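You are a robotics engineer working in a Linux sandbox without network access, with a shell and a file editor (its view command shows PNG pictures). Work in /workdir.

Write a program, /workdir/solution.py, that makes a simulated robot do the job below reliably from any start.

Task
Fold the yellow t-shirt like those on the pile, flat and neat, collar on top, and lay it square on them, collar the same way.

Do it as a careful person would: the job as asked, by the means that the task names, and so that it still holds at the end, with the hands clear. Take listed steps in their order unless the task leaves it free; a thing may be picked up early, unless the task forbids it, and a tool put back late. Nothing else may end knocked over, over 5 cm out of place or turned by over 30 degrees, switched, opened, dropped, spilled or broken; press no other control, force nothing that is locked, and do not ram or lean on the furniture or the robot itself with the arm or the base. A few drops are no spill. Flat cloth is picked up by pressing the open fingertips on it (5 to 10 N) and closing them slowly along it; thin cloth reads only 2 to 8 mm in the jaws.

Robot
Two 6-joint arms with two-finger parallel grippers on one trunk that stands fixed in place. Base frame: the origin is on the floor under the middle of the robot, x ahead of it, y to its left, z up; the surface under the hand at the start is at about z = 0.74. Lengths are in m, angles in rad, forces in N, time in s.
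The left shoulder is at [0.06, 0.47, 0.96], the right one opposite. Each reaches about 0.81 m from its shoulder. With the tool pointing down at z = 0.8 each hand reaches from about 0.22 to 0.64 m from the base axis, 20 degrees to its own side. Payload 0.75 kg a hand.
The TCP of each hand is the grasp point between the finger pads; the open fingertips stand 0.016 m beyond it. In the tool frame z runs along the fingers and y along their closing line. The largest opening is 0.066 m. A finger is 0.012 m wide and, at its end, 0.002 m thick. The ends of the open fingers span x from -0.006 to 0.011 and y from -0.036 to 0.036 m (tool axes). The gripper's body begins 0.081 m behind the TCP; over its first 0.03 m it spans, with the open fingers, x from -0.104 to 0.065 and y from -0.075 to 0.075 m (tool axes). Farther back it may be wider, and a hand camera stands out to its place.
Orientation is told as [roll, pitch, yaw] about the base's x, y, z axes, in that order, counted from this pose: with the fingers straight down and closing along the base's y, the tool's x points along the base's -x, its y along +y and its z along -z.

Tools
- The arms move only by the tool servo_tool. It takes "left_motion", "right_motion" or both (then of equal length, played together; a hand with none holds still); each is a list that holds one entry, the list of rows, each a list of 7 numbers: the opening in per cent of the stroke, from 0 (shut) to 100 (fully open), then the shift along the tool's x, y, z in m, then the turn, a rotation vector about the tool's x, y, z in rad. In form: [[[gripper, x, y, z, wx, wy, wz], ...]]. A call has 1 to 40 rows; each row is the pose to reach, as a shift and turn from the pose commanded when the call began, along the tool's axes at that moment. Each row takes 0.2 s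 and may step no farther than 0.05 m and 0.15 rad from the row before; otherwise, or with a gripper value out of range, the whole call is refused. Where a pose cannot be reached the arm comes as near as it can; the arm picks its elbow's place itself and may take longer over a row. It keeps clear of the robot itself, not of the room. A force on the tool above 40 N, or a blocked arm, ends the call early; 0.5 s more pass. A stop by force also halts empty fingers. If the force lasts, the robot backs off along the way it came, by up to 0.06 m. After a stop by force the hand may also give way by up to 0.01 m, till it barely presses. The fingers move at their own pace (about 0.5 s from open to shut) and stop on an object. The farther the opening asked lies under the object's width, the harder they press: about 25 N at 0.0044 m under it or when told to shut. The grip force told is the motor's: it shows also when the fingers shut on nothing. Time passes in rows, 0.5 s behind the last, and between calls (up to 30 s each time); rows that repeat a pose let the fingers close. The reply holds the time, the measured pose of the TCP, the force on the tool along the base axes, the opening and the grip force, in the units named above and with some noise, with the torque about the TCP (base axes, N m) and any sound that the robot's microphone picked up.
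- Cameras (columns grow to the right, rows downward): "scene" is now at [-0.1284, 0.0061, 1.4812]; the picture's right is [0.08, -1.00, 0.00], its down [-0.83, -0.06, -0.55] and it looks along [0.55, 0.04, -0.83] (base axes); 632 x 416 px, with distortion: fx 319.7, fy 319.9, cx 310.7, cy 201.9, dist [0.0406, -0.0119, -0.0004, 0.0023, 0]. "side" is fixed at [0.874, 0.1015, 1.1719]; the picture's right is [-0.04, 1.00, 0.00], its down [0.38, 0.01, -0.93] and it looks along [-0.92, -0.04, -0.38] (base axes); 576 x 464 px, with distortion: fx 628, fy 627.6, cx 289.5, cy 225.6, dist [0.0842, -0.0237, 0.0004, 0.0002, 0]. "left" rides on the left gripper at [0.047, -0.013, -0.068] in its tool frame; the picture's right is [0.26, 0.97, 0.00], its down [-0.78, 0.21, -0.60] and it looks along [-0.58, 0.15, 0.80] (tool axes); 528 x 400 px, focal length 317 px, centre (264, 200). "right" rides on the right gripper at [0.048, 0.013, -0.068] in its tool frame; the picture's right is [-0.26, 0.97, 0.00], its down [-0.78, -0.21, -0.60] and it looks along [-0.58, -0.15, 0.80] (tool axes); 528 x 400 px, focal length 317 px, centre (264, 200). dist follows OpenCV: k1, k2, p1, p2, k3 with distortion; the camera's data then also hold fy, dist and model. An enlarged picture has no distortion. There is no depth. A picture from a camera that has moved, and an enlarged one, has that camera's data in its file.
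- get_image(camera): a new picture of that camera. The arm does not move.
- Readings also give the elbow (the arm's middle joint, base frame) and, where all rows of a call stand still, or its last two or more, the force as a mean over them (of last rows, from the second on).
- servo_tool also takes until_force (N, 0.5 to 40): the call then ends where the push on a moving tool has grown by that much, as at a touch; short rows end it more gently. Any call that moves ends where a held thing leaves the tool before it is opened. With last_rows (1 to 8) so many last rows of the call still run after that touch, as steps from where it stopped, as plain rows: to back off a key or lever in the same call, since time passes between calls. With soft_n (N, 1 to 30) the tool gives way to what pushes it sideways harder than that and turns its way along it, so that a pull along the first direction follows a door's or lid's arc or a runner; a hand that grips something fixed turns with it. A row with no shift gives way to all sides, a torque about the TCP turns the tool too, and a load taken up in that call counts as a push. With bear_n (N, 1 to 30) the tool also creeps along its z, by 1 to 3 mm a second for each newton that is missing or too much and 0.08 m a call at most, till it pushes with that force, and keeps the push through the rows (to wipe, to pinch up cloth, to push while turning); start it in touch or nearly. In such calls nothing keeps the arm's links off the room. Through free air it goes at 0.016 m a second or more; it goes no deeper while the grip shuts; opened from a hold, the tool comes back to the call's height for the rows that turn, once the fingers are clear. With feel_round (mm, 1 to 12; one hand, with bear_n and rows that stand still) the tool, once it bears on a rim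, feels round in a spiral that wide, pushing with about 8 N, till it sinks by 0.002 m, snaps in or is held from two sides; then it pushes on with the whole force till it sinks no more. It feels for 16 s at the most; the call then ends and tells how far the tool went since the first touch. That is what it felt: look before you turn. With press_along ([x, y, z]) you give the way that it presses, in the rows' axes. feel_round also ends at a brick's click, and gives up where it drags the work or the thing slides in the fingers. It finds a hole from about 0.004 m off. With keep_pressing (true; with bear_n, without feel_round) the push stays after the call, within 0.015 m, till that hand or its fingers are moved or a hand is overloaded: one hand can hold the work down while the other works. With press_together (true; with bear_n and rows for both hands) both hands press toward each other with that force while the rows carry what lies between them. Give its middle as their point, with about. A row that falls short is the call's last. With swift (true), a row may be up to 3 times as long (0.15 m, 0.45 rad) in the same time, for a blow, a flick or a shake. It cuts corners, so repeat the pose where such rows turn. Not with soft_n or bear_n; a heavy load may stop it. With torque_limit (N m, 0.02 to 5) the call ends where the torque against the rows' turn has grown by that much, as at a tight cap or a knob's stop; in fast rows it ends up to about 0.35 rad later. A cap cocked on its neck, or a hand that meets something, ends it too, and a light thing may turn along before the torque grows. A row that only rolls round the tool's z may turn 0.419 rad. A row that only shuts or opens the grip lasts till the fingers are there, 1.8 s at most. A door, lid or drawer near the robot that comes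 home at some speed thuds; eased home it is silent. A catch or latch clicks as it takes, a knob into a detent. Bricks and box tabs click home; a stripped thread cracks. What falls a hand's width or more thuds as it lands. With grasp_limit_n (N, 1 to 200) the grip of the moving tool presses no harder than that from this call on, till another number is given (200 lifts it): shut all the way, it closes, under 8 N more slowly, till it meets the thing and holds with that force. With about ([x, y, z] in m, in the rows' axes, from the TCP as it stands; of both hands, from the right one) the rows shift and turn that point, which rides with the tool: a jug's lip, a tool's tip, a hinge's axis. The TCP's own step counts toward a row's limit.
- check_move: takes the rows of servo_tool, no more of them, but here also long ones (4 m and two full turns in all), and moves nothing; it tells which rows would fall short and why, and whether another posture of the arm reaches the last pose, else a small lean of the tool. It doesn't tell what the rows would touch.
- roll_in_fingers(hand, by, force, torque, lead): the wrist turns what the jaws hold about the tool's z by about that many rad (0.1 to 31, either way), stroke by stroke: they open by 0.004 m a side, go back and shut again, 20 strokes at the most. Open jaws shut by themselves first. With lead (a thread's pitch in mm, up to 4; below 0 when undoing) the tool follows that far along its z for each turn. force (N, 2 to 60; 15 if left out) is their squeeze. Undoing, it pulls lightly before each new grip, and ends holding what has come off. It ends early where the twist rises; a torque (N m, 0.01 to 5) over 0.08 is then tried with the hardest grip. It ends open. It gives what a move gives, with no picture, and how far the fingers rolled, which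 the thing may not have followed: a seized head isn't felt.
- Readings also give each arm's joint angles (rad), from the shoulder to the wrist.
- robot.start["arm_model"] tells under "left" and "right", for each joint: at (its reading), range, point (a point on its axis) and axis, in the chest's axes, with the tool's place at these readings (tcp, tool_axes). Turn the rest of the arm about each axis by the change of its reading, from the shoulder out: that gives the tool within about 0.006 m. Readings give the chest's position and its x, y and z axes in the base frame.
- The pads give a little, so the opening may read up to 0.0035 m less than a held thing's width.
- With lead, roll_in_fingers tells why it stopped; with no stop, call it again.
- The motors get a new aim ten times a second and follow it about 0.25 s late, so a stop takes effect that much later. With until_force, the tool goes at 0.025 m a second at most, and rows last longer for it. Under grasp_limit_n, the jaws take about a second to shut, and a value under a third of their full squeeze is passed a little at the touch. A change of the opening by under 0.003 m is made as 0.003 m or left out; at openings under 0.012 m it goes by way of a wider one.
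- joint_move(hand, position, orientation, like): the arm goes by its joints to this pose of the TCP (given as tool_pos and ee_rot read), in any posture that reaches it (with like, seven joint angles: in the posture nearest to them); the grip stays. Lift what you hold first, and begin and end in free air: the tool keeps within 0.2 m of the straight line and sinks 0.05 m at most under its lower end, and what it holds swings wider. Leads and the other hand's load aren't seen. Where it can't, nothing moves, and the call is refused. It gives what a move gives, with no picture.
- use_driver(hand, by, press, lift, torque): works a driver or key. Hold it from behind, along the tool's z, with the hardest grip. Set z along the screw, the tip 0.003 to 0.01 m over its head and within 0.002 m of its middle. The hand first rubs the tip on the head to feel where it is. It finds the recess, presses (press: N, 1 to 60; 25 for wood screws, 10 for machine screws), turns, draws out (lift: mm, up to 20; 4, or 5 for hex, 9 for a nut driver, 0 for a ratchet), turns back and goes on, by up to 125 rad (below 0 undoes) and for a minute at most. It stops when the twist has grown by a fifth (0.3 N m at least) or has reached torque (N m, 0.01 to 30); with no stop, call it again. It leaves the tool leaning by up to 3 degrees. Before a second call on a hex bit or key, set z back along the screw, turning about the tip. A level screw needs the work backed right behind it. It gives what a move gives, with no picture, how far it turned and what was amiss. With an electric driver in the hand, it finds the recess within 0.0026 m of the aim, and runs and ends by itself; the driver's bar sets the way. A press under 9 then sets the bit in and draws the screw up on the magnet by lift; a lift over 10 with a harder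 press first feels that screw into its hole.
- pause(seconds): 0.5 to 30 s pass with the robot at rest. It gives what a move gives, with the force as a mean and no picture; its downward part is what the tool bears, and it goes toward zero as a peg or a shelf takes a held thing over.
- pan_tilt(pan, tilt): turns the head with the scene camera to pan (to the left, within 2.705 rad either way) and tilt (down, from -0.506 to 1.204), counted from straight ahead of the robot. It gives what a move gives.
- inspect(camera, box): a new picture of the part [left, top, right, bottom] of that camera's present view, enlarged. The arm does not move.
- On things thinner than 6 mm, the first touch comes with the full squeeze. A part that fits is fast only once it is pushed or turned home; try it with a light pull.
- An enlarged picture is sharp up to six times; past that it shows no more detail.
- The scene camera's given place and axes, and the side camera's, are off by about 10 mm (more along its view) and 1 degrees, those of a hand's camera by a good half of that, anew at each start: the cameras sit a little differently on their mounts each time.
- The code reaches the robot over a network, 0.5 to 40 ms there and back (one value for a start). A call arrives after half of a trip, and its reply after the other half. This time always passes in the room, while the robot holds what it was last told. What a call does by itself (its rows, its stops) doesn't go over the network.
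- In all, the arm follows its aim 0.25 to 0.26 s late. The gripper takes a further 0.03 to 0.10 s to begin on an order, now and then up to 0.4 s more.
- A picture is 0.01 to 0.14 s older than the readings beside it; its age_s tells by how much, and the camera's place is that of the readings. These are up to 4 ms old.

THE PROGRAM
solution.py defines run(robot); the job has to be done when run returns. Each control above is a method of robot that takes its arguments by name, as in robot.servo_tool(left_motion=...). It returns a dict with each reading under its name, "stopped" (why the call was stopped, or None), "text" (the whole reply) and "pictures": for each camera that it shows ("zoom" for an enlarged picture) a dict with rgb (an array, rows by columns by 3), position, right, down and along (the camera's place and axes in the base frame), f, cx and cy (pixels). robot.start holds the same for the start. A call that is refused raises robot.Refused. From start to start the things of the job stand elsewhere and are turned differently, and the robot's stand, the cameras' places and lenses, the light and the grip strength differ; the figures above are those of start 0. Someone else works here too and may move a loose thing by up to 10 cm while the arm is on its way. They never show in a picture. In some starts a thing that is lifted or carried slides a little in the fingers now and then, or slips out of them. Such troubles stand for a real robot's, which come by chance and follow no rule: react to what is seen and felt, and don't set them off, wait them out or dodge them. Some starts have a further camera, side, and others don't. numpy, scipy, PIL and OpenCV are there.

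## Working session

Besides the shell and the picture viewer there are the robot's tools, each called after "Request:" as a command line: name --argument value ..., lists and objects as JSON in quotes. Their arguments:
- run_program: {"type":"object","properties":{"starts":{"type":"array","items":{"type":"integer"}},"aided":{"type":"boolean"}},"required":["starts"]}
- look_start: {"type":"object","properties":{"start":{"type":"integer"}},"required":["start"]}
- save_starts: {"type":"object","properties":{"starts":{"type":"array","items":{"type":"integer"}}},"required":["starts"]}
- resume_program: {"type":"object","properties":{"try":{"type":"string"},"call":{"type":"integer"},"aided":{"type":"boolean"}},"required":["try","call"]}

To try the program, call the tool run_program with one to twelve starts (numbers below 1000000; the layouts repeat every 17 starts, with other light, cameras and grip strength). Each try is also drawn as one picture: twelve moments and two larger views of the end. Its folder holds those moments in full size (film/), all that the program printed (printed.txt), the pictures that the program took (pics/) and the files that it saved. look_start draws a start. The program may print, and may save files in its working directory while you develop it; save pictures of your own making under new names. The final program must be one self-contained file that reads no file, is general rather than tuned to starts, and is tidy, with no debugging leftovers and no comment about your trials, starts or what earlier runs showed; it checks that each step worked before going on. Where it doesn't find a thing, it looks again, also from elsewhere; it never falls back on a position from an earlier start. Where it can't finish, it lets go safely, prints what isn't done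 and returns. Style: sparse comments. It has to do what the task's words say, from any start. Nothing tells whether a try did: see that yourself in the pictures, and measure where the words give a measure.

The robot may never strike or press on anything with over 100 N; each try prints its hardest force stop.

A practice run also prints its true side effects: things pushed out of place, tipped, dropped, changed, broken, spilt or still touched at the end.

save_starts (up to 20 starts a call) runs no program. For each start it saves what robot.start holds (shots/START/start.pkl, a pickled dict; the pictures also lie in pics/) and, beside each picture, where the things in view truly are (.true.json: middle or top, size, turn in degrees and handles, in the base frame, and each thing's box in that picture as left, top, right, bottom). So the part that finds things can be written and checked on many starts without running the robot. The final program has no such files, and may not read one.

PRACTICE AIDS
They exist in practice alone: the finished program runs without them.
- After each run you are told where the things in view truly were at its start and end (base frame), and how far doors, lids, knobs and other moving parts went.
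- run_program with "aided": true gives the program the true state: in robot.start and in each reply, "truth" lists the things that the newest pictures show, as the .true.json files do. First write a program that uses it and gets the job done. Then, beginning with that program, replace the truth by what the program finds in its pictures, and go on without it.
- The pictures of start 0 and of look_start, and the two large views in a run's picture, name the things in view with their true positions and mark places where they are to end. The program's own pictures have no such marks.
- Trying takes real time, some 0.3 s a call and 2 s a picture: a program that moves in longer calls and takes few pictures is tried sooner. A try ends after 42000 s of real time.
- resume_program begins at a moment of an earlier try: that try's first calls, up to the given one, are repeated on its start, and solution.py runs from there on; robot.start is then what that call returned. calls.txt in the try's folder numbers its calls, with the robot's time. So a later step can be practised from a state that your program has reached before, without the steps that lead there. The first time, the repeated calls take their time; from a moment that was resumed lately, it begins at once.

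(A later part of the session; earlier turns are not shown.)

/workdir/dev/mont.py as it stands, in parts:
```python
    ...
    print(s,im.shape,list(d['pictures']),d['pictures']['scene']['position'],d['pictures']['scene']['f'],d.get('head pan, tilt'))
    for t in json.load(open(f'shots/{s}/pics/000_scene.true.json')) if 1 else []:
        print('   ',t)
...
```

View /workdir/runs/002_start0/film.png

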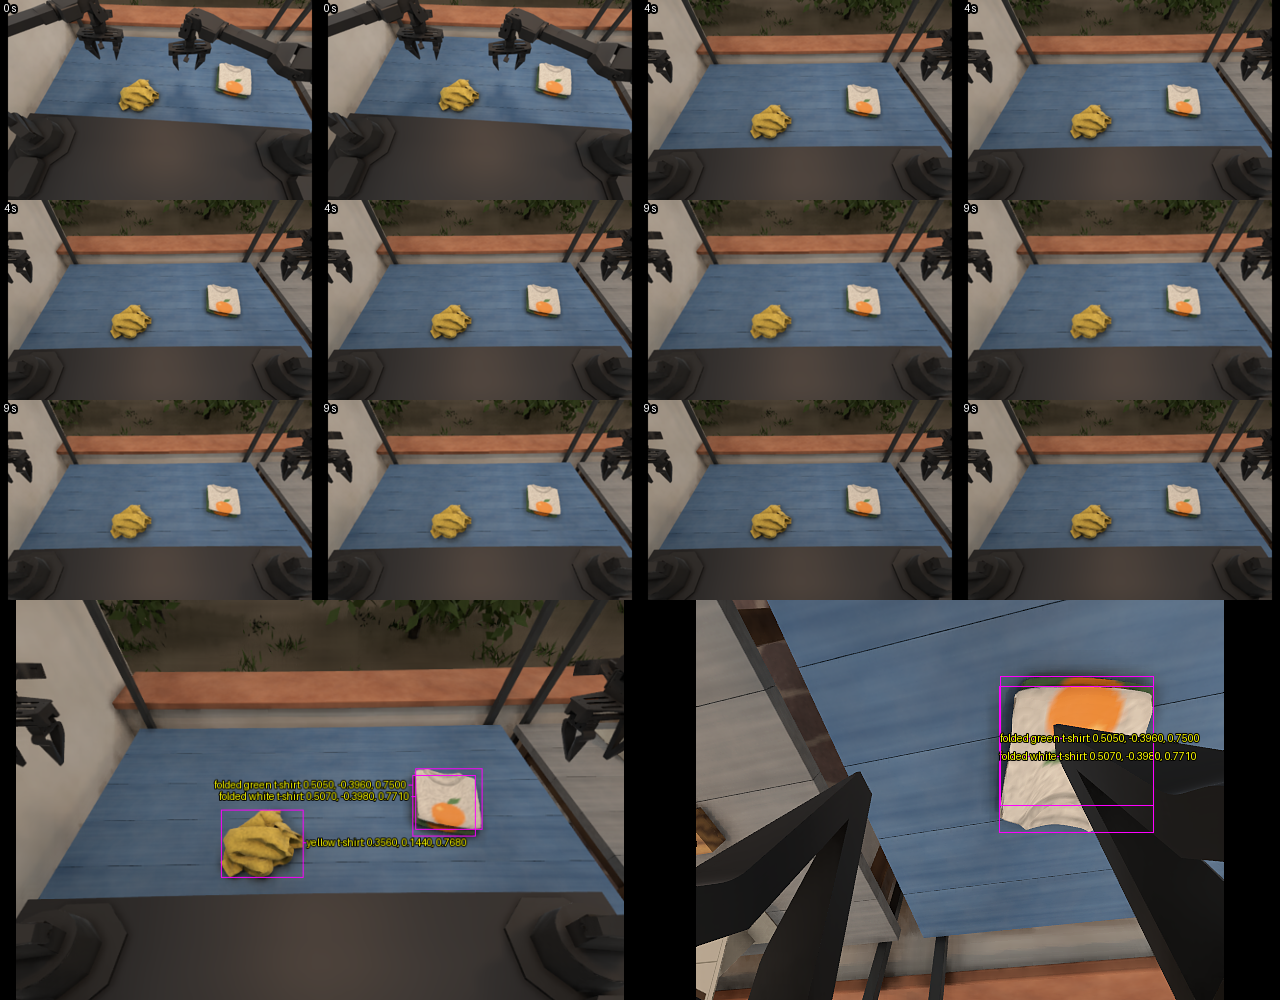

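View /workdir/runs/002_start0/pics/004_zoom.png

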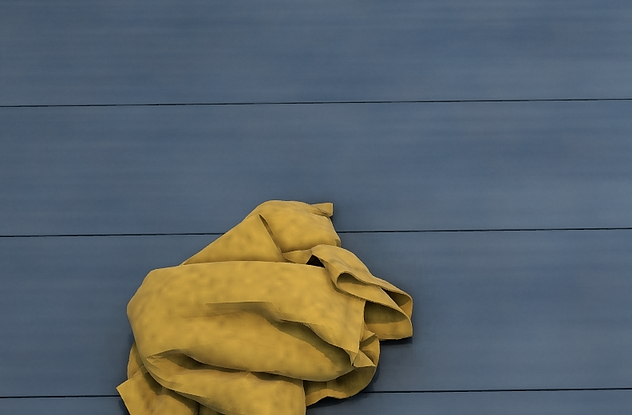

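View /workdir/runs/002_start0/pics/005_zoom.png

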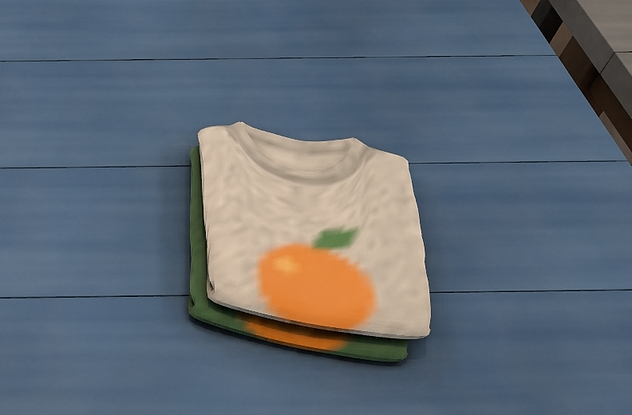

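View /workdir/runs/002_start0/pics/003_scene.png

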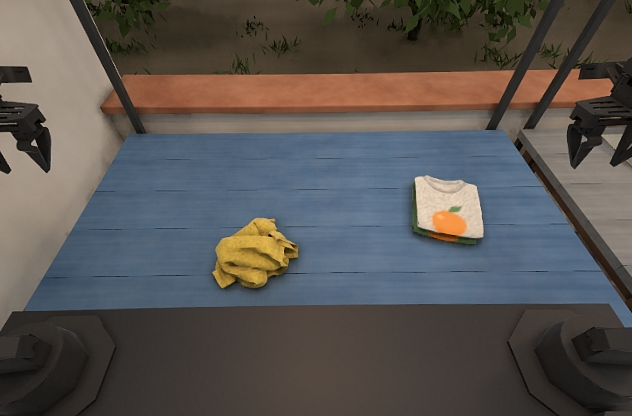

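```bash
cd /workdir; cat > dev/core.py <<'E'
import numpy as np, cv2, time, json
from scipy.spatial.transform import Rotation as Rot

HANDS = ('left', 'right')
SIDE = {'left': 1.0, 'right': -1.0}
DOWN = np.diag([-1.0, 1.0, -1.0])
TABLE = 0.74
A = lambda *v: np.array(v, float)


def unit(v):
    v = np.asarray(v, float)
    return v / (np.linalg.norm(v) + 1e-12)


def turn(v):
    return Rot.from_rotvec(v).as_matrix()


def tool(yaw=0.0, lean=(0.0, 0.0)):
    """Fingers down, turned by yaw, then their tips leaned toward the level vector lean (rad)."""
    return turn([lean[1], -lean[0], 0]) @ turn([0, 0, yaw]) @ DOWN


def project(cam, pts):
    q = np.asarray(pts, float) - cam['position']
    z = q @ cam['along']
    x, y = q @ cam['right'] / z, q @ cam['down'] / z
    if cam.get('dist') is not None:
        k1, k2, p1, p2, k3 = cam['dist']
        r = np.minimum(x * x + y * y, 2.5)
        g = 1 + r * (k1 + r * (k2 + r * k3))
        x, y = x * g + 2 * p1 * x * y + p2 * (r + 2 * x * x), y * g + p1 * (r + 2 * y * y) + 2 * p2 * x * y
    return np.stack([cam['f'] * x + cam['cx'], cam.get('fy', cam['f']) * y + cam['cy']], -1)


def rays(cam, px):
    px = np.asarray(px, float)
    K = np.array([[cam['f'], 0, cam['cx']], [0, cam.get('fy', cam['f']), cam['cy']], [0, 0, 1]])
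    d = cam.get('dist')
    n = cv2.undistortPoints(px.reshape(-1, 1, 2), K, None if d is None else np.asarray(d, float)).reshape(px.shape)
    return n[..., :1] * cam['right'] + n[..., 1:] * cam['down'] + cam['along']


def on_plane(cam, px, z):
    d = rays(cam, px)
    return cam['position'] + d * ((z - cam['position'][2]) / d[..., 2:])


class Arms:
    def __init__(self, robot):
        self.robot = robot
        self.r = robot.start
        self.cmd = {h: self.pose(h) for h in HANDS}
        self.grip = {h: 100.0 if self.r[h + '_width'] > 0.012 else 0.0 for h in HANDS}

    def pose(self, h):
        return np.array(self.r[h + '_tool_pos']), Rot.from_euler('xyz', self.r[h + '_ee_rot']).as_matrix() @ DOWN

    def pos(self, h):
        return np.array(self.r[h + '_tool_pos'])

    def play(self, paths, **kw):
        """paths: hand -> equally long lists of (position, rotation, opening)."""
        n = len(next(iter(paths.values())))
        for a in range(0, n, 40):
            args = {}
            for h, path in paths.items():
                p0, R0 = self.cmd[h]
                args[h + '_motion'] = [[[float(g), *(R0.T @ (p - p0)).tolist(), *Rot.from_matrix(R0.T @ R).as_rotvec().tolist()]
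                                        for p, R, g in path[a:a + 40]]]
            self.r = self.robot.servo_tool(**args, **kw)
            for h, path in paths.items():
                p, R, g = path[a:a + 40][-1]
                self.cmd[h], self.grip[h] = (np.array(p), R), g
            if self.r['stopped']:
                for h in paths:
                    self.cmd[h] = self.pose(h)
                return False
        return True

    def go(self, legs, step=0.04, spin=0.13, **kw):
        """legs: list of {hand: (position, rotation, opening)}; None keeps a value. A leg may hold 'step' or 'rows'."""
        if isinstance(legs, dict):
            legs = [legs]
        hands = [h for h in HANDS if any(h in leg for leg in legs)]
        now = {h: (*self.cmd[h], self.grip[h]) for h in hands}
        paths = {h: [] for h in hands}
        for leg in legs:
            to = {h: tuple(n if v is None else v for v, n in zip((*leg.get(h, ()), None, None, None), now[h])) for h in hands}
            w = {h: Rot.from_matrix(now[h][1].T @ to[h][1]).as_rotvec() for h in hands}
            n = max([leg.get('rows', 1)] + [int(np.ceil(max(np.linalg.norm(to[h][0] - now[h][0]) / leg.get('step', step),
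                                                            np.linalg.norm(w[h]) / spin) - 1e-6)) for h in hands])
            for h in hands:
                for t in np.arange(1, n + 1) / n:
                    paths[h].append((now[h][0] + t * (to[h][0] - now[h][0]), now[h][1] @ turn(t * w[h]),
                                     now[h][2] + t * (to[h][2] - now[h][2])))
            now = to
        return self.play(paths, **kw)
E
cat > dev/util.py <<'E'
import json,numpy as np,cv2,glob,sys,os
sys.path.insert(0,'/workdir/dev')
from core import *
def load(path):
    path=os.path.splitext(path)[0]
    c={k:(np.array(v) if isinstance(v,list) else v) for k,v in json.load(open(path+'.json')).items()}
    c['rgb']=cv2.imread(path+'.png')[:,:,::-1].copy()
    return c
def top(c,x=(0.15,1.05),y=(-0.85,0.85),res=0.002,z=0.74,grid=0.1):
    X,Y=np.meshgrid(np.arange(x[1],x[0],-res),np.arange(y[1],y[0],-res),indexing='ij')
    uv=project(c,np.stack([X,Y,X*0+z],-1)).astype(np.float32)
    im=cv2.remap(c['rgb'],uv[...,0],uv[...,1],cv2.INTER_LINEAR)[:,:,::-1].copy()
    if grid:
        for gx in np.arange(-1,1.2,grid):
            r=int(round((x[1]-gx)/res)); cv2.putText(im,'%.2f'%gx,(0,r),0,.35,(255,255,255))
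            for gy in np.arange(-1,1.2,grid):
                q=int(round((y[1]-gy)/res)); cv2.drawMarker(im,(q,r),(255,255,255),0,5)
                cv2.putText(im,'%.1f'%gy,(q,10),0,.35,(255,255,255))
    return im
def sheet(ims,cols,out,w=None):
    if w: ims=[cv2.resize(i,(w,int(i.shape[0]*w/i.shape[1])),interpolation=cv2.INTER_AREA) for i in ims]
    H=max(i.shape[0] for i in ims);W=max(i.shape[1] for i in ims)
    S=np.zeros((H*((len(ims)+cols-1)//cols),W*cols,3),np.uint8)
    for k,i in enumerate(ims): S[k//cols*H:k//cols*H+i.shape[0],k%cols*W:k%cols*W+i.shape[1]]=i
    cv2.imwrite(out,S)
E
cat > dev/sheet.py <<'E'
from util import *
import re
run=sys.argv[1]; pat=sys.argv[2] if len(sys.argv)>2 else '*'; cols=int(sys.argv[3]) if len(sys.argv)>3 else 3; w=int(sys.argv[4]) if len(sys.argv)>4 else 500
d=sorted(glob.glob(f'/workdir/runs/{run}*'))[-1]
fs=[f for f in sorted(glob.glob(d+'/pics/*.png'))+sorted(glob.glob(d+'/*.png'))+sorted(glob.glob(d+'/*.jpg')) if re.search(pat,os.path.basename(f)) and 'film' not in f]
ims=[]
for f in fs:
    i=cv2.imread(f); i=cv2.resize(i,(w,int(i.shape[0]*w/i.shape[1])),interpolation=cv2.INTER_AREA); cv2.putText(i,os.path.basename(f)[:-4],(3,14),0,.5,(0,0,255),1); ims.append(i)
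print(d,len(ims)); sheet(ims,cols,'/workdir/dev/s.png')
E
cd dev; python3 -c "
from util import *
c=load('../runs/002_start0/pics/003_scene.png')
cv2.imwrite('s.png',top(c))
print(on_plane(c,[[316,305]],0.84))
"
```

```text
[[ 0.16580189 -0.01081854  0.84      ]]
```

View /workdir/dev/s.png

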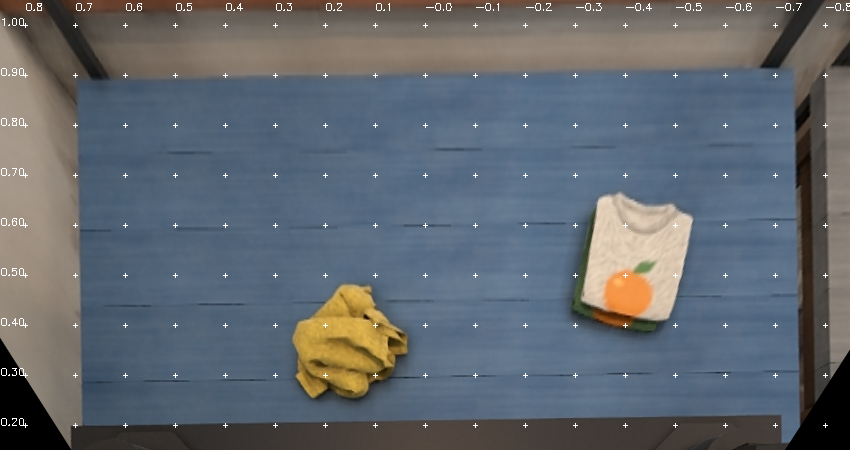

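```bash
cd /workdir; cat > dev/mk.sh <<'E'
#!/bin/bash
# usage: mk.sh file...   (concatenated into solution.py)
cd /workdir/dev; cat "$@" > ../solution.py; python3 -m py_compile ../solution.py && echo built
E
chmod +x dev/mk.sh
cat > dev/e1.py <<'E'

def st(a,h,tag=''):
    r=a.r; print(tag,'t',r['t'],'pos',r[h+'_tool_pos'],'cmd',a.cmd[h][0].round(4),'rot',r[h+'_ee_rot'],'F',r[h+'_force'],'w',r[h+'_width'],r[h+'_finger_force'],r['stopped'],'real %.0f'%(time.time()-T0), [l for l in r['text'].split('\n') if l.split(':')[0] not in r or 'sound' in l])
def tr(r):
    for t in r.get('truth',[]):
        if 'own_corners' in t: print('   ',t)
def snap(robot,*cams):
    for c in cams: r=robot.get_image(camera=c)
    tr(r)
T0=time.time()
E
cat > dev/x.py <<'E'
def run(robot):
    a=Arms(robot)
    robot.pan_tilt(pan=0.1,tilt=0.8)
    a.go({'left':(A(0.40,0.4,0.85),tool()),'right':(A(0.33,-0.45,1.1),tool())}); st(a,'left')
    a.go({'left':(A(0.40,0.4,0.78),)}); st(a,'left')
    a.go({'left':(A(0.40,0.4,0.73),)},step=0.005,until_force=6); st(a,'left','touch'); print(a.r['text'])
    a.go({'left':(None,),'rows':5},bear_n=7); st(a,'left','bear'); print(a.r['text'])
    a.go({'left':(a.cmd['left'][0]+A(0,0,0.1),)}); st(a,'left')
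    a.go({'left':(A(0.445,0.128,0.85),)}); st(a,'left')
    snap(robot,'left','scene')
    a.go({'left':(A(0.445,0.128,0.74),)},step=0.01,until_force=6); st(a,'left','touch')
    a.go({'left':(None,None,0),'rows':8},bear_n=7); st(a,'left','shut')
    snap(robot,'left','scene')
    a.go({'left':(A(0.445,0.128,0.95),)}); st(a,'left')
    snap(robot,'left','side','scene')
    a.go({'left':(A(0.42,0.128,1.25),tool(0,(0.4,-0.4)))}); st(a,'left')
    snap(robot,'left','side','scene')
E
dev/mk.sh core.py e1.py x.py
```

```text
built
```

Request:
run_program --starts '[0]' --aided true

```text
start 0: the program ran to its end; ended at 29 s after 21 calls; force stops 0; side effects: kid tee is still touched; picture: runs/003_start0/film.png
truly, at the start (base frame, m): yellow t-shirt middle [0.356, 0.144, 0.768], its own corners (two of the hem, then the upper outer ends) [[0.292, 0.159, 0.742], [0.325, 0.073, 0.742], [0.356, 0.047, 0.741], [0.308, 0.224, 0.741]], the middle of its top edge [0.456, 0.128, 0.742], 20% lying open; folded white t-shirt middle [0.507, -0.398, 0.771], turned -103.0 degrees; folded green t-shirt middle [0.505, -0.396, 0.75], turned -106.0 degrees
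truly, at the end (base frame, m): yellow t-shirt middle [0.381, 0.14, 1.086], its own corners (two of the hem, then the upper outer ends) [[0.373, 0.145, 0.863], [0.343, 0.155, 0.9], [0.414, 0.109, 1.096], [0.423, 0.146, 1.012]], the middle of its top edge [0.43, 0.13, 1.231], 11% lying open; folded white t-shirt middle [0.507, -0.398, 0.771], turned -103.0 degrees; folded green t-shirt middle [0.505, -0.396, 0.75], turned -106.0 degrees
chest position: [-0.0001, -0.0004, 0.96]
chest axes: [[1.0, 0.0, 0.0003], [0.0, 1.0, 0.0002], [-0.0003, -0.0002, 1.0]]
head pan, tilt: [0.101, 0.801]
 t 9.4 pos [0.3964, 0.3976, 0.8466] cmd [0.4021 0.3963 0.8565] rot [-0.005, 0.016, 0.001] F [0.2, -0.4, -3.9] w 0.0659 0.0 None real 39 []
 t 11.4 pos [0.439, 0.1296, 0.8444] cmd [0.445 0.128 0.85 ] rot [-0.002, 0.0, -0.002] F [-6.0, 5.5, 1.0] w 0.0659 0.1 None real 45 []
    {'name': 'yellow t-shirt', 'centre': [0.356, 0.144, 0.768], 'corners': [[0.345, 0.032, 0.751], [0.475, 0.1, 0.747], [0.356, 0.243, 0.778], [0.261, 0.218, 0.753]], 'top_z': 0.813, 'own_corners': [[0.292, 0.159, 0.742], [0.325, 0.073, 0.742], [0.356, 0.047, 0.741], [0.308, 0.224, 0.741]], 'lies_open': 0.2, 'neck': [0.456, 0.128, 0.742]}
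touch t 16.1 pos [0.4452, 0.1272, 0.7577] cmd [0.4452 0.1272 0.7577] rot [-0.01, -0.012, 0.0] F [0.9, -2.1, 3.1] w 0.0659 0.1 stopped in row 11 (left hand): the force on the tool changed by as much as was asked; the commanded pose now lies on the row's line, as far along as the tool got real 144 []
shut t 25.1 pos [0.446, 0.1203, 0.7581] cmd [0.4452 0.1272 0.7577] rot [-0.028, -0.026, 0.003] F [-0.7, -0.2, 9.4] w 0.008 6.5 None real 463 []
    {'name': 'yellow t-shirt', 'centre': [0.357, 0.141, 0.768], 'corners': [[0.345, 0.032, 0.754], [0.476, 0.134, 0.755], [0.336, 0.244, 0.746], [0.262, 0.218, 0.753]], 'top_z': 0.816, 'own_corners': [[0.292, 0.159, 0.742], [0.324, 0.073, 0.741], [0.356, 0.047, 0.741], [0.309, 0.224, 0.741]], 'lies_open': 0.19, 'neck': [0.454, 0.125, 0.746]}
 t 26.7 pos [0.4422, 0.1286, 0.9258] cmd [0.445 0.128 0.95 ] rot [0.012, 0.01, 0.005] F [1.1, -0.8, -3.7] w 0.007 2.8 None real 517 []
    {'name': 'yellow t-shirt', 'centre': [0.387, 0.131, 0.825], 'corners': [[0.322, 0.051, 0.753], [0.468, 0.12, 0.91], [0.435, 0.208, 0.742], [0.262, 0.14, 0.742]], 'top_z': 0.962, 'own_corners': [[0.396, 0.123, 0.742], [0.332, 0.053, 0.748], [0.428, 0.116, 0.79], [0.443, 0.188, 0.745]], 'lies_open': 0.17, 'neck': [0.449, 0.132, 0.913]}
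 t 29.1 pos [0.419, 0.1335, 1.24] cmd [0.42  0.128 1.25 ] rot [-0.42, -0.389, 0.093] F [-6.3, 6.5, -8.7] w 0.0067 2.9 None real 578 []
    {'name': 'yellow t-shirt', 'centre': [0.381, 0.139, 1.086], 'corners': [[0.386, 0.047, 1.103], [0.45, 0.141, 1.239], [0.364, 0.224, 0.904], [0.31, 0.168, 0.919]], 'top_z': 1.259, 'own_corners': [[0.373, 0.144, 0.863], [0.343, 0.154, 0.9], [0.415, 0.109, 1.096], [0.423, 0.146, 1.011]], 'lies_open': 0.11, 'neck': [0.43, 0.13, 1.231]}
```

```bash
cd /workdir; cat $(ls -d runs/* | tail -1)/printed.txt | grep -v "^right_\|^chest\|^head\|joint\|elbow"; cd dev; python3 sheet.py 003 . 3 520
```

```text
 t 3.7 pos [0.4007, 0.3961, 0.855] cmd [0.4  0.4  0.85] rot [-0.007, -0.009, 0.003] F [0.8, -0.2, 2.4] w 0.0659 0.2 None real 15 []
 t 4.7 pos [0.402, 0.3964, 0.7841] cmd [0.4  0.4  0.78] rot [-0.009, -0.01, 0.002] F [0.9, 0.1, 2.8] w 0.0659 0.0 None real 19 []
touch t 6.8 pos [0.4021, 0.3963, 0.7565] cmd [0.4021 0.3963 0.7565] rot [-0.007, -0.005, 0.003] F [-1.8, 0.0, -1.0] w 0.0659 0.1 stopped in row 8 (left hand): the force on the tool changed by as much as was asked; the commanded pose now lies on the row's line, as far along as the tool got real 27 []
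t: 6.8
left_tool_pos: [0.4021, 0.3963, 0.7565]
left_ee_rot: [-0.007, -0.005, 0.003]
left_force: [-1.8, 0.0, -1.0]
left_torque: [-0.03, -0.24, -0.05]
left_width: 0.0659
left_finger_force: 0.1
stopped in row 8 (left hand): the force on the tool changed by as much as was asked; the commanded pose now lies on the row's line, as far along as the tool got
bear t 8.3 pos [0.4023, 0.3965, 0.7562] cmd [0.4021 0.3963 0.7565] rot [-0.009, -0.009, 0.007] F [-0.8, -0.1, 10.0] w 0.0659 0.0 None real 34 []
t: 8.3
left_tool_pos: [0.4023, 0.3965, 0.7562]
left_ee_rot: [-0.009, -0.009, 0.007]
left_force: [-0.8, -0.1, 10.0]
left_mean force: [-1.4, -0.15, 11.83]
left_torque: [0.47, -0.06, 0.02]
left_width: 0.0659
left_finger_force: 0.0
 t 9.4 pos [0.3964, 0.3976, 0.8466] cmd [0.4021 0.3963 0.8565] rot [-0.005, 0.016, 0.001] F [0.2, -0.4, -3.9] w 0.0659 0.0 None real 39 []
 t 11.4 pos [0.439, 0.1296, 0.8444] cmd [0.445 0.128 0.85 ] rot [-0.002, 0.0, -0.002] F [-6.0, 5.5, 1.0] w 0.0659 0.1 None real 45 []
    {'name': 'yellow t-shirt', 'centre': [0.356, 0.144, 0.768], 'corners': [[0.345, 0.032, 0.751], [0.475, 0.1, 0.747], [0.356, 0.243, 0.778], [0.261, 0.218, 0.753]], 'top_z': 0.813, 'own_corners': [[0.292, 0.159, 0.742], [0.325, 0.073, 0.742], [0.356, 0.047, 0.741], [0.308, 0.224, 0.741]], 'lies_open': 0.2, 'neck': [0.456, 0.128, 0.742]}
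touch t 16.1 pos [0.4452, 0.1272, 0.7577] cmd [0.4452 0.1272 0.7577] rot [-0.01, -0.012, 0.0] F [0.9, -2.1, 3.1] w 0.0659 0.1 stopped in row 11 (left hand): the force on the tool changed by as much as was asked; the commanded pose now lies on the row's line, as far along as the tool got real 144 []
shut t 25.1 pos [0.446, 0.1203, 0.7581] cmd [0.4452 0.1272 0.7577] rot [-0.028, -0.026, 0.003] F [-0.7, -0.2, 9.4] w 0.008 6.5 None real 463 []
    {'name': 'yellow t-shirt', 'centre': [0.357, 0.141, 0.768], 'corners': [[0.345, 0.032, 0.754], [0.476, 0.134, 0.755], [0.336, 0.244, 0.746], [0.262, 0.218, 0.753]], 'top_z': 0.816, 'own_corners': [[0.292, 0.159, 0.742], [0.324, 0.073, 0.741], [0.356, 0.047, 0.741], [0.309, 0.224, 0.741]], 'lies_open': 0.19, 'neck': [0.454, 0.125, 0.746]}
 t 26.7 pos [0.4422, 0.1286, 0.9258] cmd [0.445 0.128 0.95 ] rot [0.012, 0.01, 0.005] F [1.1, -0.8, -3.7] w 0.007 2.8 None real 517 []
    {'name': 'yellow t-shirt', 'centre': [0.387, 0.131, 0.825], 'corners': [[0.322, 0.051, 0.753], [0.468, 0.12, 0.91], [0.435, 0.208, 0.742], [0.262, 0.14, 0.742]], 'top_z': 0.962, 'own_corners': [[0.396, 0.123, 0.742], [0.332, 0.053, 0.748], [0.428, 0.116, 0.79], [0.443, 0.188, 0.745]], 'lies_open': 0.17, 'neck': [0.449, 0.132, 0.913]}
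 t 29.1 pos [0.419, 0.1335, 1.24] cmd [0.42  0.128 1.25 ] rot [-0.42, -0.389, 0.093] F [-6.3, 6.5, -8.7] w 0.0067 2.9 None real 578 []
    {'name': 'yellow t-shirt', 'centre': [0.381, 0.139, 1.086], 'corners': [[0.386, 0.047, 1.103], [0.45, 0.141, 1.239], [0.364, 0.224, 0.904], [0.31, 0.168, 0.919]], 'top_z': 1.259, 'own_corners': [[0.373, 0.144, 0.863], [0.343, 0.154, 0.9], [0.415, 0.109, 1.096], [0.423, 0.146, 1.011]], 'lies_open': 0.11, 'neck': [0.43, 0.13, 1.231]}
/workdir/runs/003_start0 14
```

View /workdir/dev/s.png

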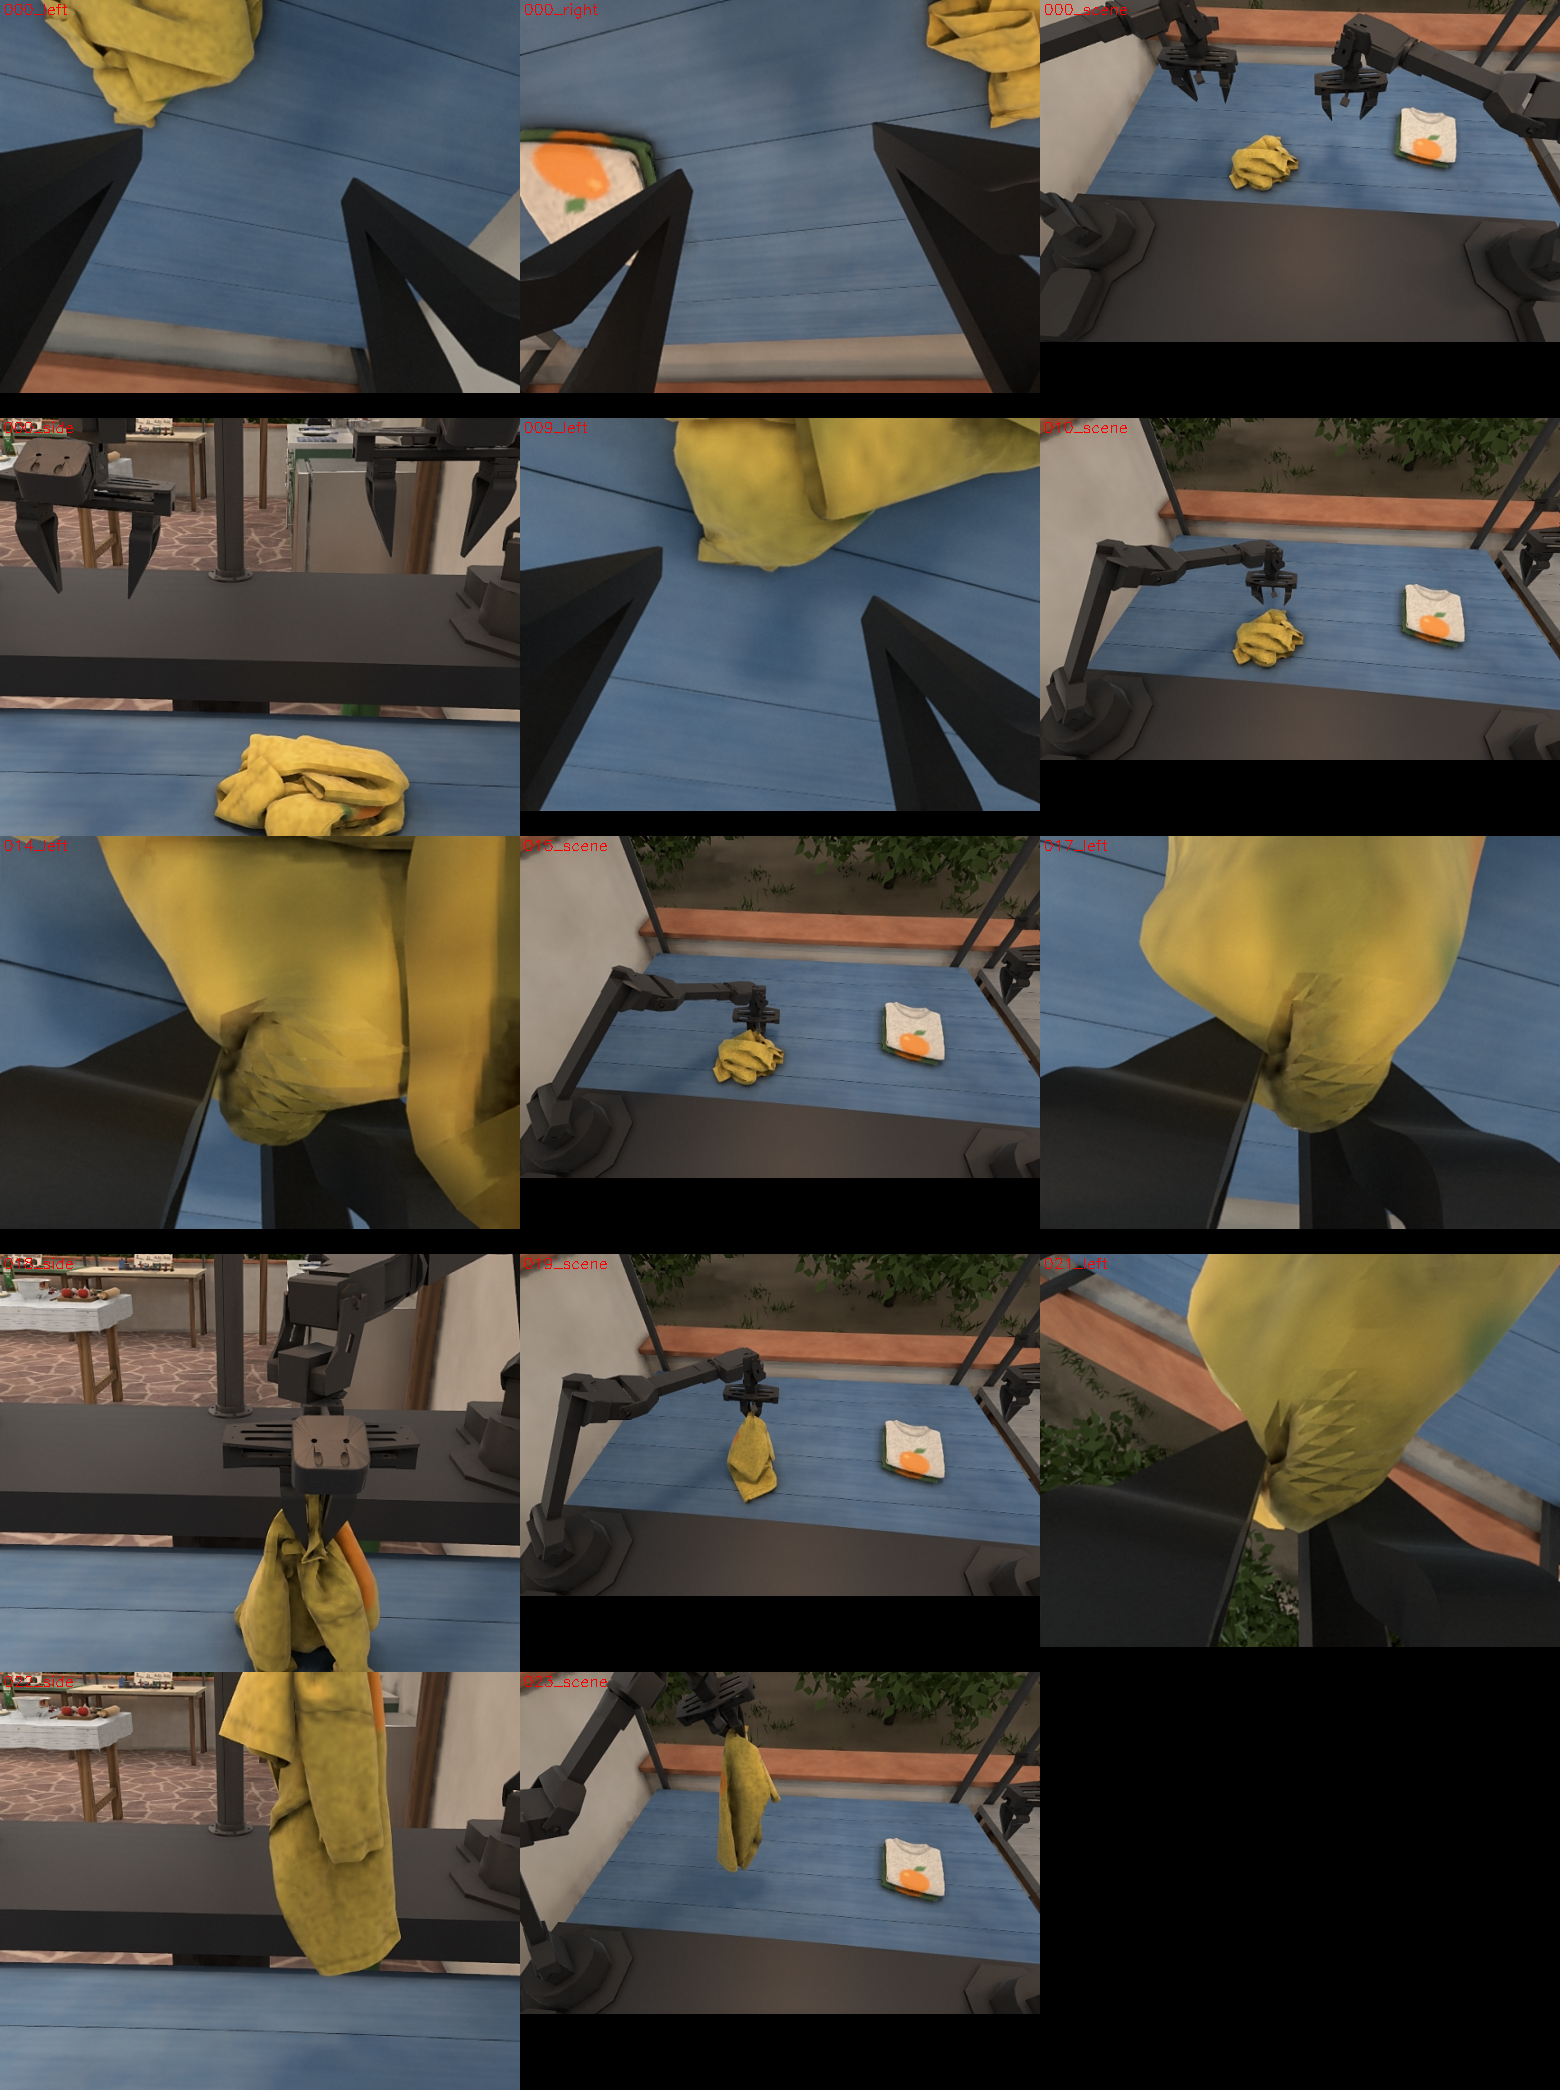

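```bash
cd /workdir; python3 - <<'E'
s=open('dev/core.py').read()
i=s.index('class Arms:')
s=s[:i]+'''def slack(h, p, R):
    """How far (m) the wrist stays inside the arm's reach at this tool pose."""
    w = p - 0.2 * R[:, 2] - A(0.06, 0.47 * SIDE[h], 0.96)
    droop = max(0.0, 0.16 - np.arctan2(w[2], np.hypot(w[0], w[1])))
    return min(0.588, 0.6 * np.cos(droop)) - np.linalg.norm(w)


def outward(h, p):
    return unit(p[:2] - A(0.06, 0.47 * SIDE[h]))


def in_reach(h, p, R):
    """R, leaned away from the shoulder by as little as brings p into reach."""
    if slack(h, p, R) >= 0:
        return R
    out = unit(p - A(0.06, 0.47 * SIDE[h], 0.96))
    axis = unit(np.cross(R[:, 2], out))
    lo, hi = 0.0, np.arccos(np.clip(R[:, 2] @ out, -1, 1))
    for _ in range(12):
        mid = (lo + hi) / 2
        lo, hi = (lo, mid) if slack(h, p, turn(axis * mid) @ R) >= 0 else (mid, hi)
    return turn(axis * hi) @ R


def pinch_pose(h, xy, yaw, z=TABLE, give=1.6):
    """TCP pose with both fingertips level on the point xy, closing as nearly along yaw + 90 degrees as the reach allows."""
    o = outward(h, xy)
    home = np.arctan2(o[1], o[0])
    yaw = home + (yaw - home + np.pi / 2) % np.pi - np.pi / 2
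    best = None
    for dy in np.arange(-give, give + 0.01, 0.05):
        y = yaw + dy
        if abs(y - home) > 1.75:
            continue
        for lean in np.arange(0, 0.86, 0.05):
            R = tool(y, lean * A(np.cos(y), np.sin(y)))
            p = A(xy[0], xy[1], z) - 0.016 * R[:, 2]
            s = min(slack(h, p, R), slack(h, p + A(0, 0, 0.05), R))
            cost = abs(dy) + lean * 0.8 + 100 * max(0, -s)
            if best is None or cost < best[0]:
                best = (cost, p, R, s)
            if s >= 0:
                break
    return best[1:]


class Arms:
    def __init__(self, robot):
        self.robot = robot
        self.r = robot.start
        self.cmd = {h: self.pose(h) for h in HANDS}
        self.grip = {h: 100.0 if self.r[h + '_width'] > 0.012 else 0.0 for h in HANDS}

    def pose(self, h):
        return np.array(self.r[h + '_tool_pos']), Rot.from_euler('xyz', self.r[h + '_ee_rot']).as_matrix() @ DOWN

    def pos(self, h):
        return np.array(self.r[h + '_tool_pos'])

    def play(self, paths, **kw):
        """paths: hand -> equally long lists of (position, rotation, opening)."""
        n = len(next(iter(paths.values())))
        for a in range(0, n, 40):
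            args = {}
            for h, path in paths.items():
                p0, R0 = self.cmd[h]
                args[h + '_motion'] = [[[float(g), *(R0.T @ (p - p0)).tolist(), *Rot.from_matrix(R0.T @ R).as_rotvec().tolist()]
                                        for p, R, g in path[a:a + 40]]]
            self.r = self.robot.servo_tool(**args, **kw)
            for h, path in paths.items():
                p, R, g = path[a:a + 40][-1]
                self.cmd[h], self.grip[h] = (np.array(p), R), g
            if self.r['stopped']:
                for h in paths:
                    self.cmd[h] = self.pose(h)
                return False
        return True

    def go(self, legs, step=0.047, **kw):
        """legs: list of {hand: (position, rotation, opening)}; None keeps a value. A leg may hold 'step' or 'rows'."""
        if isinstance(legs, dict):
            legs = [legs]
        hands = [h for h in HANDS if any(h in leg for leg in legs)]
        now = {h: (*self.cmd[h], self.grip[h]) for h in hands}
        paths = {h: [] for h in hands}
        spin = 0.42 if kw.get('swift') else 0.14
        for leg in legs:
            to = {h: tuple(n if v is None else v for v, n in zip((*leg.get(h, ()), None, None, None), now[h])) for h in hands}
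            w = {h: Rot.from_matrix(now[h][1].T @ to[h][1]).as_rotvec() for h in hands}

            def at(h, t):
                p = now[h][0] + t * (to[h][0] - now[h][0])
                return p, in_reach(h, p, now[h][1] @ turn(t * w[h])), now[h][2] + t * (to[h][2] - now[h][2])

            ts = np.linspace(0, 1, 25)
            cost = np.full(24, leg.get('rows', 1) / 24.0)
            for h in hands:
                fine = [at(h, t) for t in ts]
                fine[0] = now[h]
                ang = Rot.from_matrix([u[1].T @ v[1] for u, v in zip(fine, fine[1:])]).magnitude()
                cost = np.maximum(cost, np.maximum(ang / spin, np.linalg.norm(to[h][0] - now[h][0]) / 24 / leg.get('step', step)))
            total = np.r_[0, np.cumsum(cost)]
            n = int(np.ceil(total[-1] - 1e-6))
            for h in hands:
                for t in np.interp(np.arange(1, n + 1) / n * total[-1], total, ts):
                    p, R, g = at(h, t)
                    last = paths[h][-1][1] if paths[h] else self.cmd[h][1]
                    v = Rot.from_matrix(last.T @ R).as_rotvec()
                    if np.linalg.norm(v) > spin * 1.05:
                        R = last @ turn(unit(v) * spin * 1.05)
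                    paths[h].append((p, R, g))
            now = {h: paths[h][-1] for h in hands}
        return self.play(paths, **kw)
'''
open('dev/core.py','w').write(s)
import json
C={s:json.load(open(f'shots/{s}/pics/000_scene.true.json'))['things'][0]['centre'][:2] for s in range(17)}
open('dev/e1.py','w').write('''

CENTRES=%r
def layout(robot):
    c=shirt(robot.start)['centre']
    return min(CENTRES,key=lambda s:np.hypot(CENTRES[s][0]-c[0],CENTRES[s][1]-c[1]))
def shirt(r):
    return next((t for t in r.get('truth',[]) if 'own_corners' in t),None)
def st(a,tag='',hands=HANDS):
    r=a.r; print('%%s t=%%.1f real=%%.0f'%%(tag,r['t'],time.time()-T0),r['stopped'] or '',[l for l in r['text'].split('\\n') if l.split(':')[0] not in r or 'sound' in l] or '')
    for h in hands: print('    ',h[0],r[h+'_tool_pos'],'err',((a.pos(h)-a.cmd[h][0])*1000).round().astype(int),'rerr %%.2f'%%Rot.from_matrix(a.pose(h)[1].T@a.cmd[h][1]).magnitude(),'F',r[h+'_force'],'w',r[h+'_width'],r[h+'_finger_force'])
def tr(r):
    t=shirt(r)
    if t: print('     truth',t['own_corners'],'neck',t['neck'],'open',t['lies_open'],'top',t['top_z'])
    return t
def snap(robot,*cams):
    for c in cams: r=robot.get_image(camera=c) if isinstance(c,str) else robot.inspect(camera='scene',box=c)
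    return tr(r)
T0=time.time()
print('clock',time.strftime('%%H:%%M:%%S'))
'''%C)
E
cat > dev/x.py <<'E'
UP=A(0,0,1)
PARK={'left':A(0.3,0.55,1.05),'right':A(0.3,-0.5,1.05)}
def grab(a,pts,opening=100,rows=2,depth=0.008):
    P={h:pinch_pose(h,np.array(xy[:2]),yaw) for h,(xy,yaw) in pts.items()}
    a.go([{h:(p+0.11*UP,R,opening) for h,(p,R,s) in P.items()}])
    a.go([{h:(p+0.01*UP,) for h,(p,R,s) in P.items()},{h:(p-depth*UP,) for h,(p,R,s) in P.items()}]); st(a,'down',P)
    a.go([{**{h:(None,None,0) for h in P},'rows':rows}]); st(a,'shut',P)
def run(robot):
    k=layout(robot); T=shirt(robot.start); a=Arms(robot); print('layout',k)
    robot.pan_tilt(pan=0.15,tilt=0.8)
    oc=np.array(T['own_corners']); c=np.array(T['centre'])
    if k==0:
        a.go({'left':(A(0.40,0.45,0.80),tool())})
        for z in (0.76,0.755,0.75,0.745,0.74,0.735):
            a.go({'left':(A(0.40,0.45,z),)}); st(a,'press %.3f'%z,['left'])
        a.go({'left':(A(0.40,0.45,0.95),)})
    if k in (0,3,7,12):
        op,rows={0:(100,1),3:(60,2),7:(40,1),12:(60,1)}[k]
        ang=np.arctan2(*(oc[3]-oc[2])[[1,0]])-np.pi/2
        L=oc[3] if k!=12 else np.array(T['corners'][3])
        grab(a,{'left':(L,ang),'right':(oc[2],ang+0.8)},op,rows)
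        y=0.12
        a.go([{h:(a.cmd[h][0]+0.1*UP,) for h in HANDS},{h:(A(0.42,y+SIDE[h]*0.19,1.27),tool(0,(0.6,0))) for h in HANDS}]); st(a,'up')
        snap(robot,'side','scene')
        for d in (0.215,0.235):
            a.go({h:(A(0.42,y+SIDE[h]*d,1.27),) for h in HANDS}); st(a,'stretch %.3f'%d)
            snap(robot,'scene')
        d=0.22
        if k in (0,3):
            a.go([{h:(A(0.3,y+SIDE[h]*d,1.2),) for h in HANDS},{h:(A(0.5,y+SIDE[h]*d,0.87),) for h in HANDS},{h:(A(0.66,y+SIDE[h]*d,0.78),) for h in HANDS}])
        else:
            a.go([{h:(A(0.62,y+SIDE[h]*d,1.2),) for h in HANDS},{h:(A(0.45,y+SIDE[h]*d,0.9),tool()) for h in HANDS},{h:(A(0.28,y+SIDE[h]*d,0.78),) for h in HANDS}])
        st(a,'laid')
        a.go({h:(None,None,60) for h in HANDS})
    else:
        p={2:T['neck'],5:c,9:T['corners'][3],11:T['corners'][0]}[k]
        grab(a,{'left':(p,-0.8)},{2:60,5:100,9:40,11:60}[k],1)
        a.go([{'right':(PARK['right'],),'left':(A(0.45,0.05,1.2),)},{'left':(A(0.45,0.05,1.35),)}]); st(a,'up',['left'])
        snap(robot,'side','scene')
        a.go([{'left':(A(0.45,0.0,1.25),)},{'left':(A(0.45,0.3,0.87),tool(-0.8))},{'left':(A(0.45,0.5,0.78),)}]); st(a,'laid',['left'])
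        a.go({'left':(None,None,60)})
    a.go([{h:(a.cmd[h][0]+0.08*UP,) for h in HANDS},{h:(PARK[h],) for h in HANDS}],step=0.1,swift=True); st(a,'away')
    snap(robot,'scene',[130,110,510,360])
    for i in range(3):
        a.r=robot.pause(seconds=1); st(a,'pause',[])
    print('clock',time.strftime('%H:%M:%S'))
E
dev/mk.sh core.py e1.py x.py
cat > dev/fake.py <<'E'
"""Dry run of a program against a robot that only checks the rows' limits."""
import sys,pickle,json,numpy as np,importlib.util
from scipy.spatial.transform import Rotation as Rot
DOWN=np.diag([-1.,1,-1])
class Fake:
    class Refused(Exception): pass
    def __init__(s,k):
        s.start=pickle.load(open(f'/workdir/shots/{k}/start.pkl','rb'))
        s.start['truth']=json.load(open(f'/workdir/shots/{k}/pics/000_scene.true.json'))['things']
        s.r=dict(s.start); s.r['text']=''
    def servo_tool(s,**kw):
        r=s.r=dict(s.r); m=3 if kw.get('swift') else 1
        for h in('left','right'):
            if h+'_motion' in kw:
                rows=np.array(kw[h+'_motion'][0]); assert len(rows)<=40; json.dumps(kw)
                assert (rows[:,0]>=0).all() and (rows[:,0]<=100).all()
                z=np.vstack([np.zeros(7),rows])
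                assert np.linalg.norm(np.diff(z[:,1:4],axis=0),axis=1).max()<=0.05*m
                Q=Rot.from_rotvec(z[:,4:]); assert (Q[:-1].inv()*Q[1:]).magnitude().max()<=0.15*m
                if np.linalg.norm(np.diff(z[:,4:],axis=0),axis=1).max()>0.15*m: print('rotvec diff',np.linalg.norm(np.diff(z[:,4:],axis=0),axis=1).max())
                R=Rot.from_euler('xyz',r[h+'_ee_rot']).as_matrix()@DOWN
                for q in rows:
                    sl=s.mod.slack(h,r[h+'_tool_pos']+R@q[1:4],R@Rot.from_rotvec(q[4:]).as_matrix())
                    if sl<-0.008: print('OUT OF REACH',h,(r[h+'_tool_pos']+R@q[1:4]).round(3),sl)
                r[h+'_tool_pos']=(r[h+'_tool_pos']+R@rows[-1,1:4]).round(4).tolist()
                r[h+'_ee_rot']=Rot.from_matrix(R@Q[-1].as_matrix()@DOWN).as_euler('xyz').tolist()
                r[h+'_width']=max(0.005,rows[-1,0]*0.00066); n=len(rows)
        r['t']+=0.2*n+0.5
        return r
    def inspect(s,**kw):
        r=dict(s.r); r['pictures']={'zoom':s.start['pictures']['scene']}; return r
    def __getattr__(s,n): return lambda **kw:s.r
if __name__=='__main__':
    sp=importlib.util.spec_from_file_location('sol','/workdir/solution.py'); m=importlib.util.module_from_spec(sp); sp.loader.exec_module(m)
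    for k in sys.argv[1:]:
        f=Fake(int(k)); f.mod=m; m.run(f)
E
python3 dev/fake.py 0 3 7 12 2 5 9 11 | grep -v "^    " | tr '\n' ';' | cut -c1-3000
```

```text
built
clock 10:00:05;layout 0;press 0.760 t=2.8 real=0  [''];press 0.755 t=3.5 real=0  [''];press 0.750 t=4.2 real=0  [''];press 0.745 t=4.9 real=0  [''];press 0.740 t=5.6 real=0  [''];press 0.735 t=6.3 real=0  [''];down t=11.2 real=0  [''];shut t=11.9 real=0  [''];up t=15.2 real=0  [''];stretch 0.215 t=15.9 real=0  [''];stretch 0.235 t=16.6 real=0  [''];laid t=20.3 real=0  [''];away t=22.9 real=0  [''];pause t=22.9 real=0  [''];pause t=22.9 real=0  [''];pause t=22.9 real=0  [''];clock 10:00:05;layout 3;down t=3.6 real=0  [''];shut t=4.5 real=0  [''];up t=7.8 real=0  [''];stretch 0.215 t=8.5 real=0  [''];stretch 0.235 t=9.2 real=0  [''];laid t=12.9 real=0  [''];away t=15.5 real=0  [''];pause t=15.5 real=0  [''];pause t=15.5 real=0  [''];pause t=15.5 real=0  [''];clock 10:00:05;layout 7;down t=3.0 real=0  [''];shut t=3.7 real=0  [''];up t=7.0 real=0  [''];stretch 0.215 t=7.7 real=0  [''];stretch 0.235 t=8.4 real=0  [''];laid t=12.7 real=0  [''];away t=15.1 real=0  [''];pause t=15.1 real=0  [''];pause t=15.1 real=0  [''];pause t=15.1 real=0  [''];clock 10:00:06;layout 12;down t=3.4 real=0  [''];shut t=4.1 real=0  [''];up t=7.4 real=0  [''];stretch 0.215 t=8.1 real=0  [''];stretch 0.235 t=8.8 real=0  [''];laid t=13.1 real=0  [''];away t=15.5 real=0  [''];pause t=15.5 real=0  [''];pause t=15.5 real=0  [''];pause t=15.5 real=0  [''];clock 10:00:06;layout 2;down t=3.4 real=0  [''];shut t=4.1 real=0  [''];up t=7.4 real=0  [''];laid t=11.7 real=0  [''];away t=13.7 real=0  [''];pause t=13.7 real=0  [''];pause t=13.7 real=0  [''];pause t=13.7 real=0  [''];clock 10:00:06;layout 5;down t=3.0 real=0  [''];shut t=3.7 real=0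  [''];up t=7.0 real=0  [''];laid t=11.3 real=0  [''];away t=13.3 real=0  [''];pause t=13.3 real=0  [''];pause t=13.3 real=0  [''];pause t=13.3 real=0  [''];clock 10:00:06;layout 9;down t=3.0 real=0  [''];shut t=3.7 real=0  [''];up t=7.4 real=0  [''];laid t=11.7 real=0  [''];away t=13.7 real=0  [''];pause t=13.7 real=0  [''];pause t=13.7 real=0  [''];pause t=13.7 real=0  [''];clock 10:00:06;layout 11;down t=3.2 real=1  [''];shut t=3.9 real=1  [''];up t=7.2 real=1  [''];laid t=11.5 real=1  [''];away t=13.5 real=1  [''];pause t=13.5 real=1  [''];pause t=13.5 real=1  [''];pause t=13.5 real=1  [''];clock 10:00:06;
```

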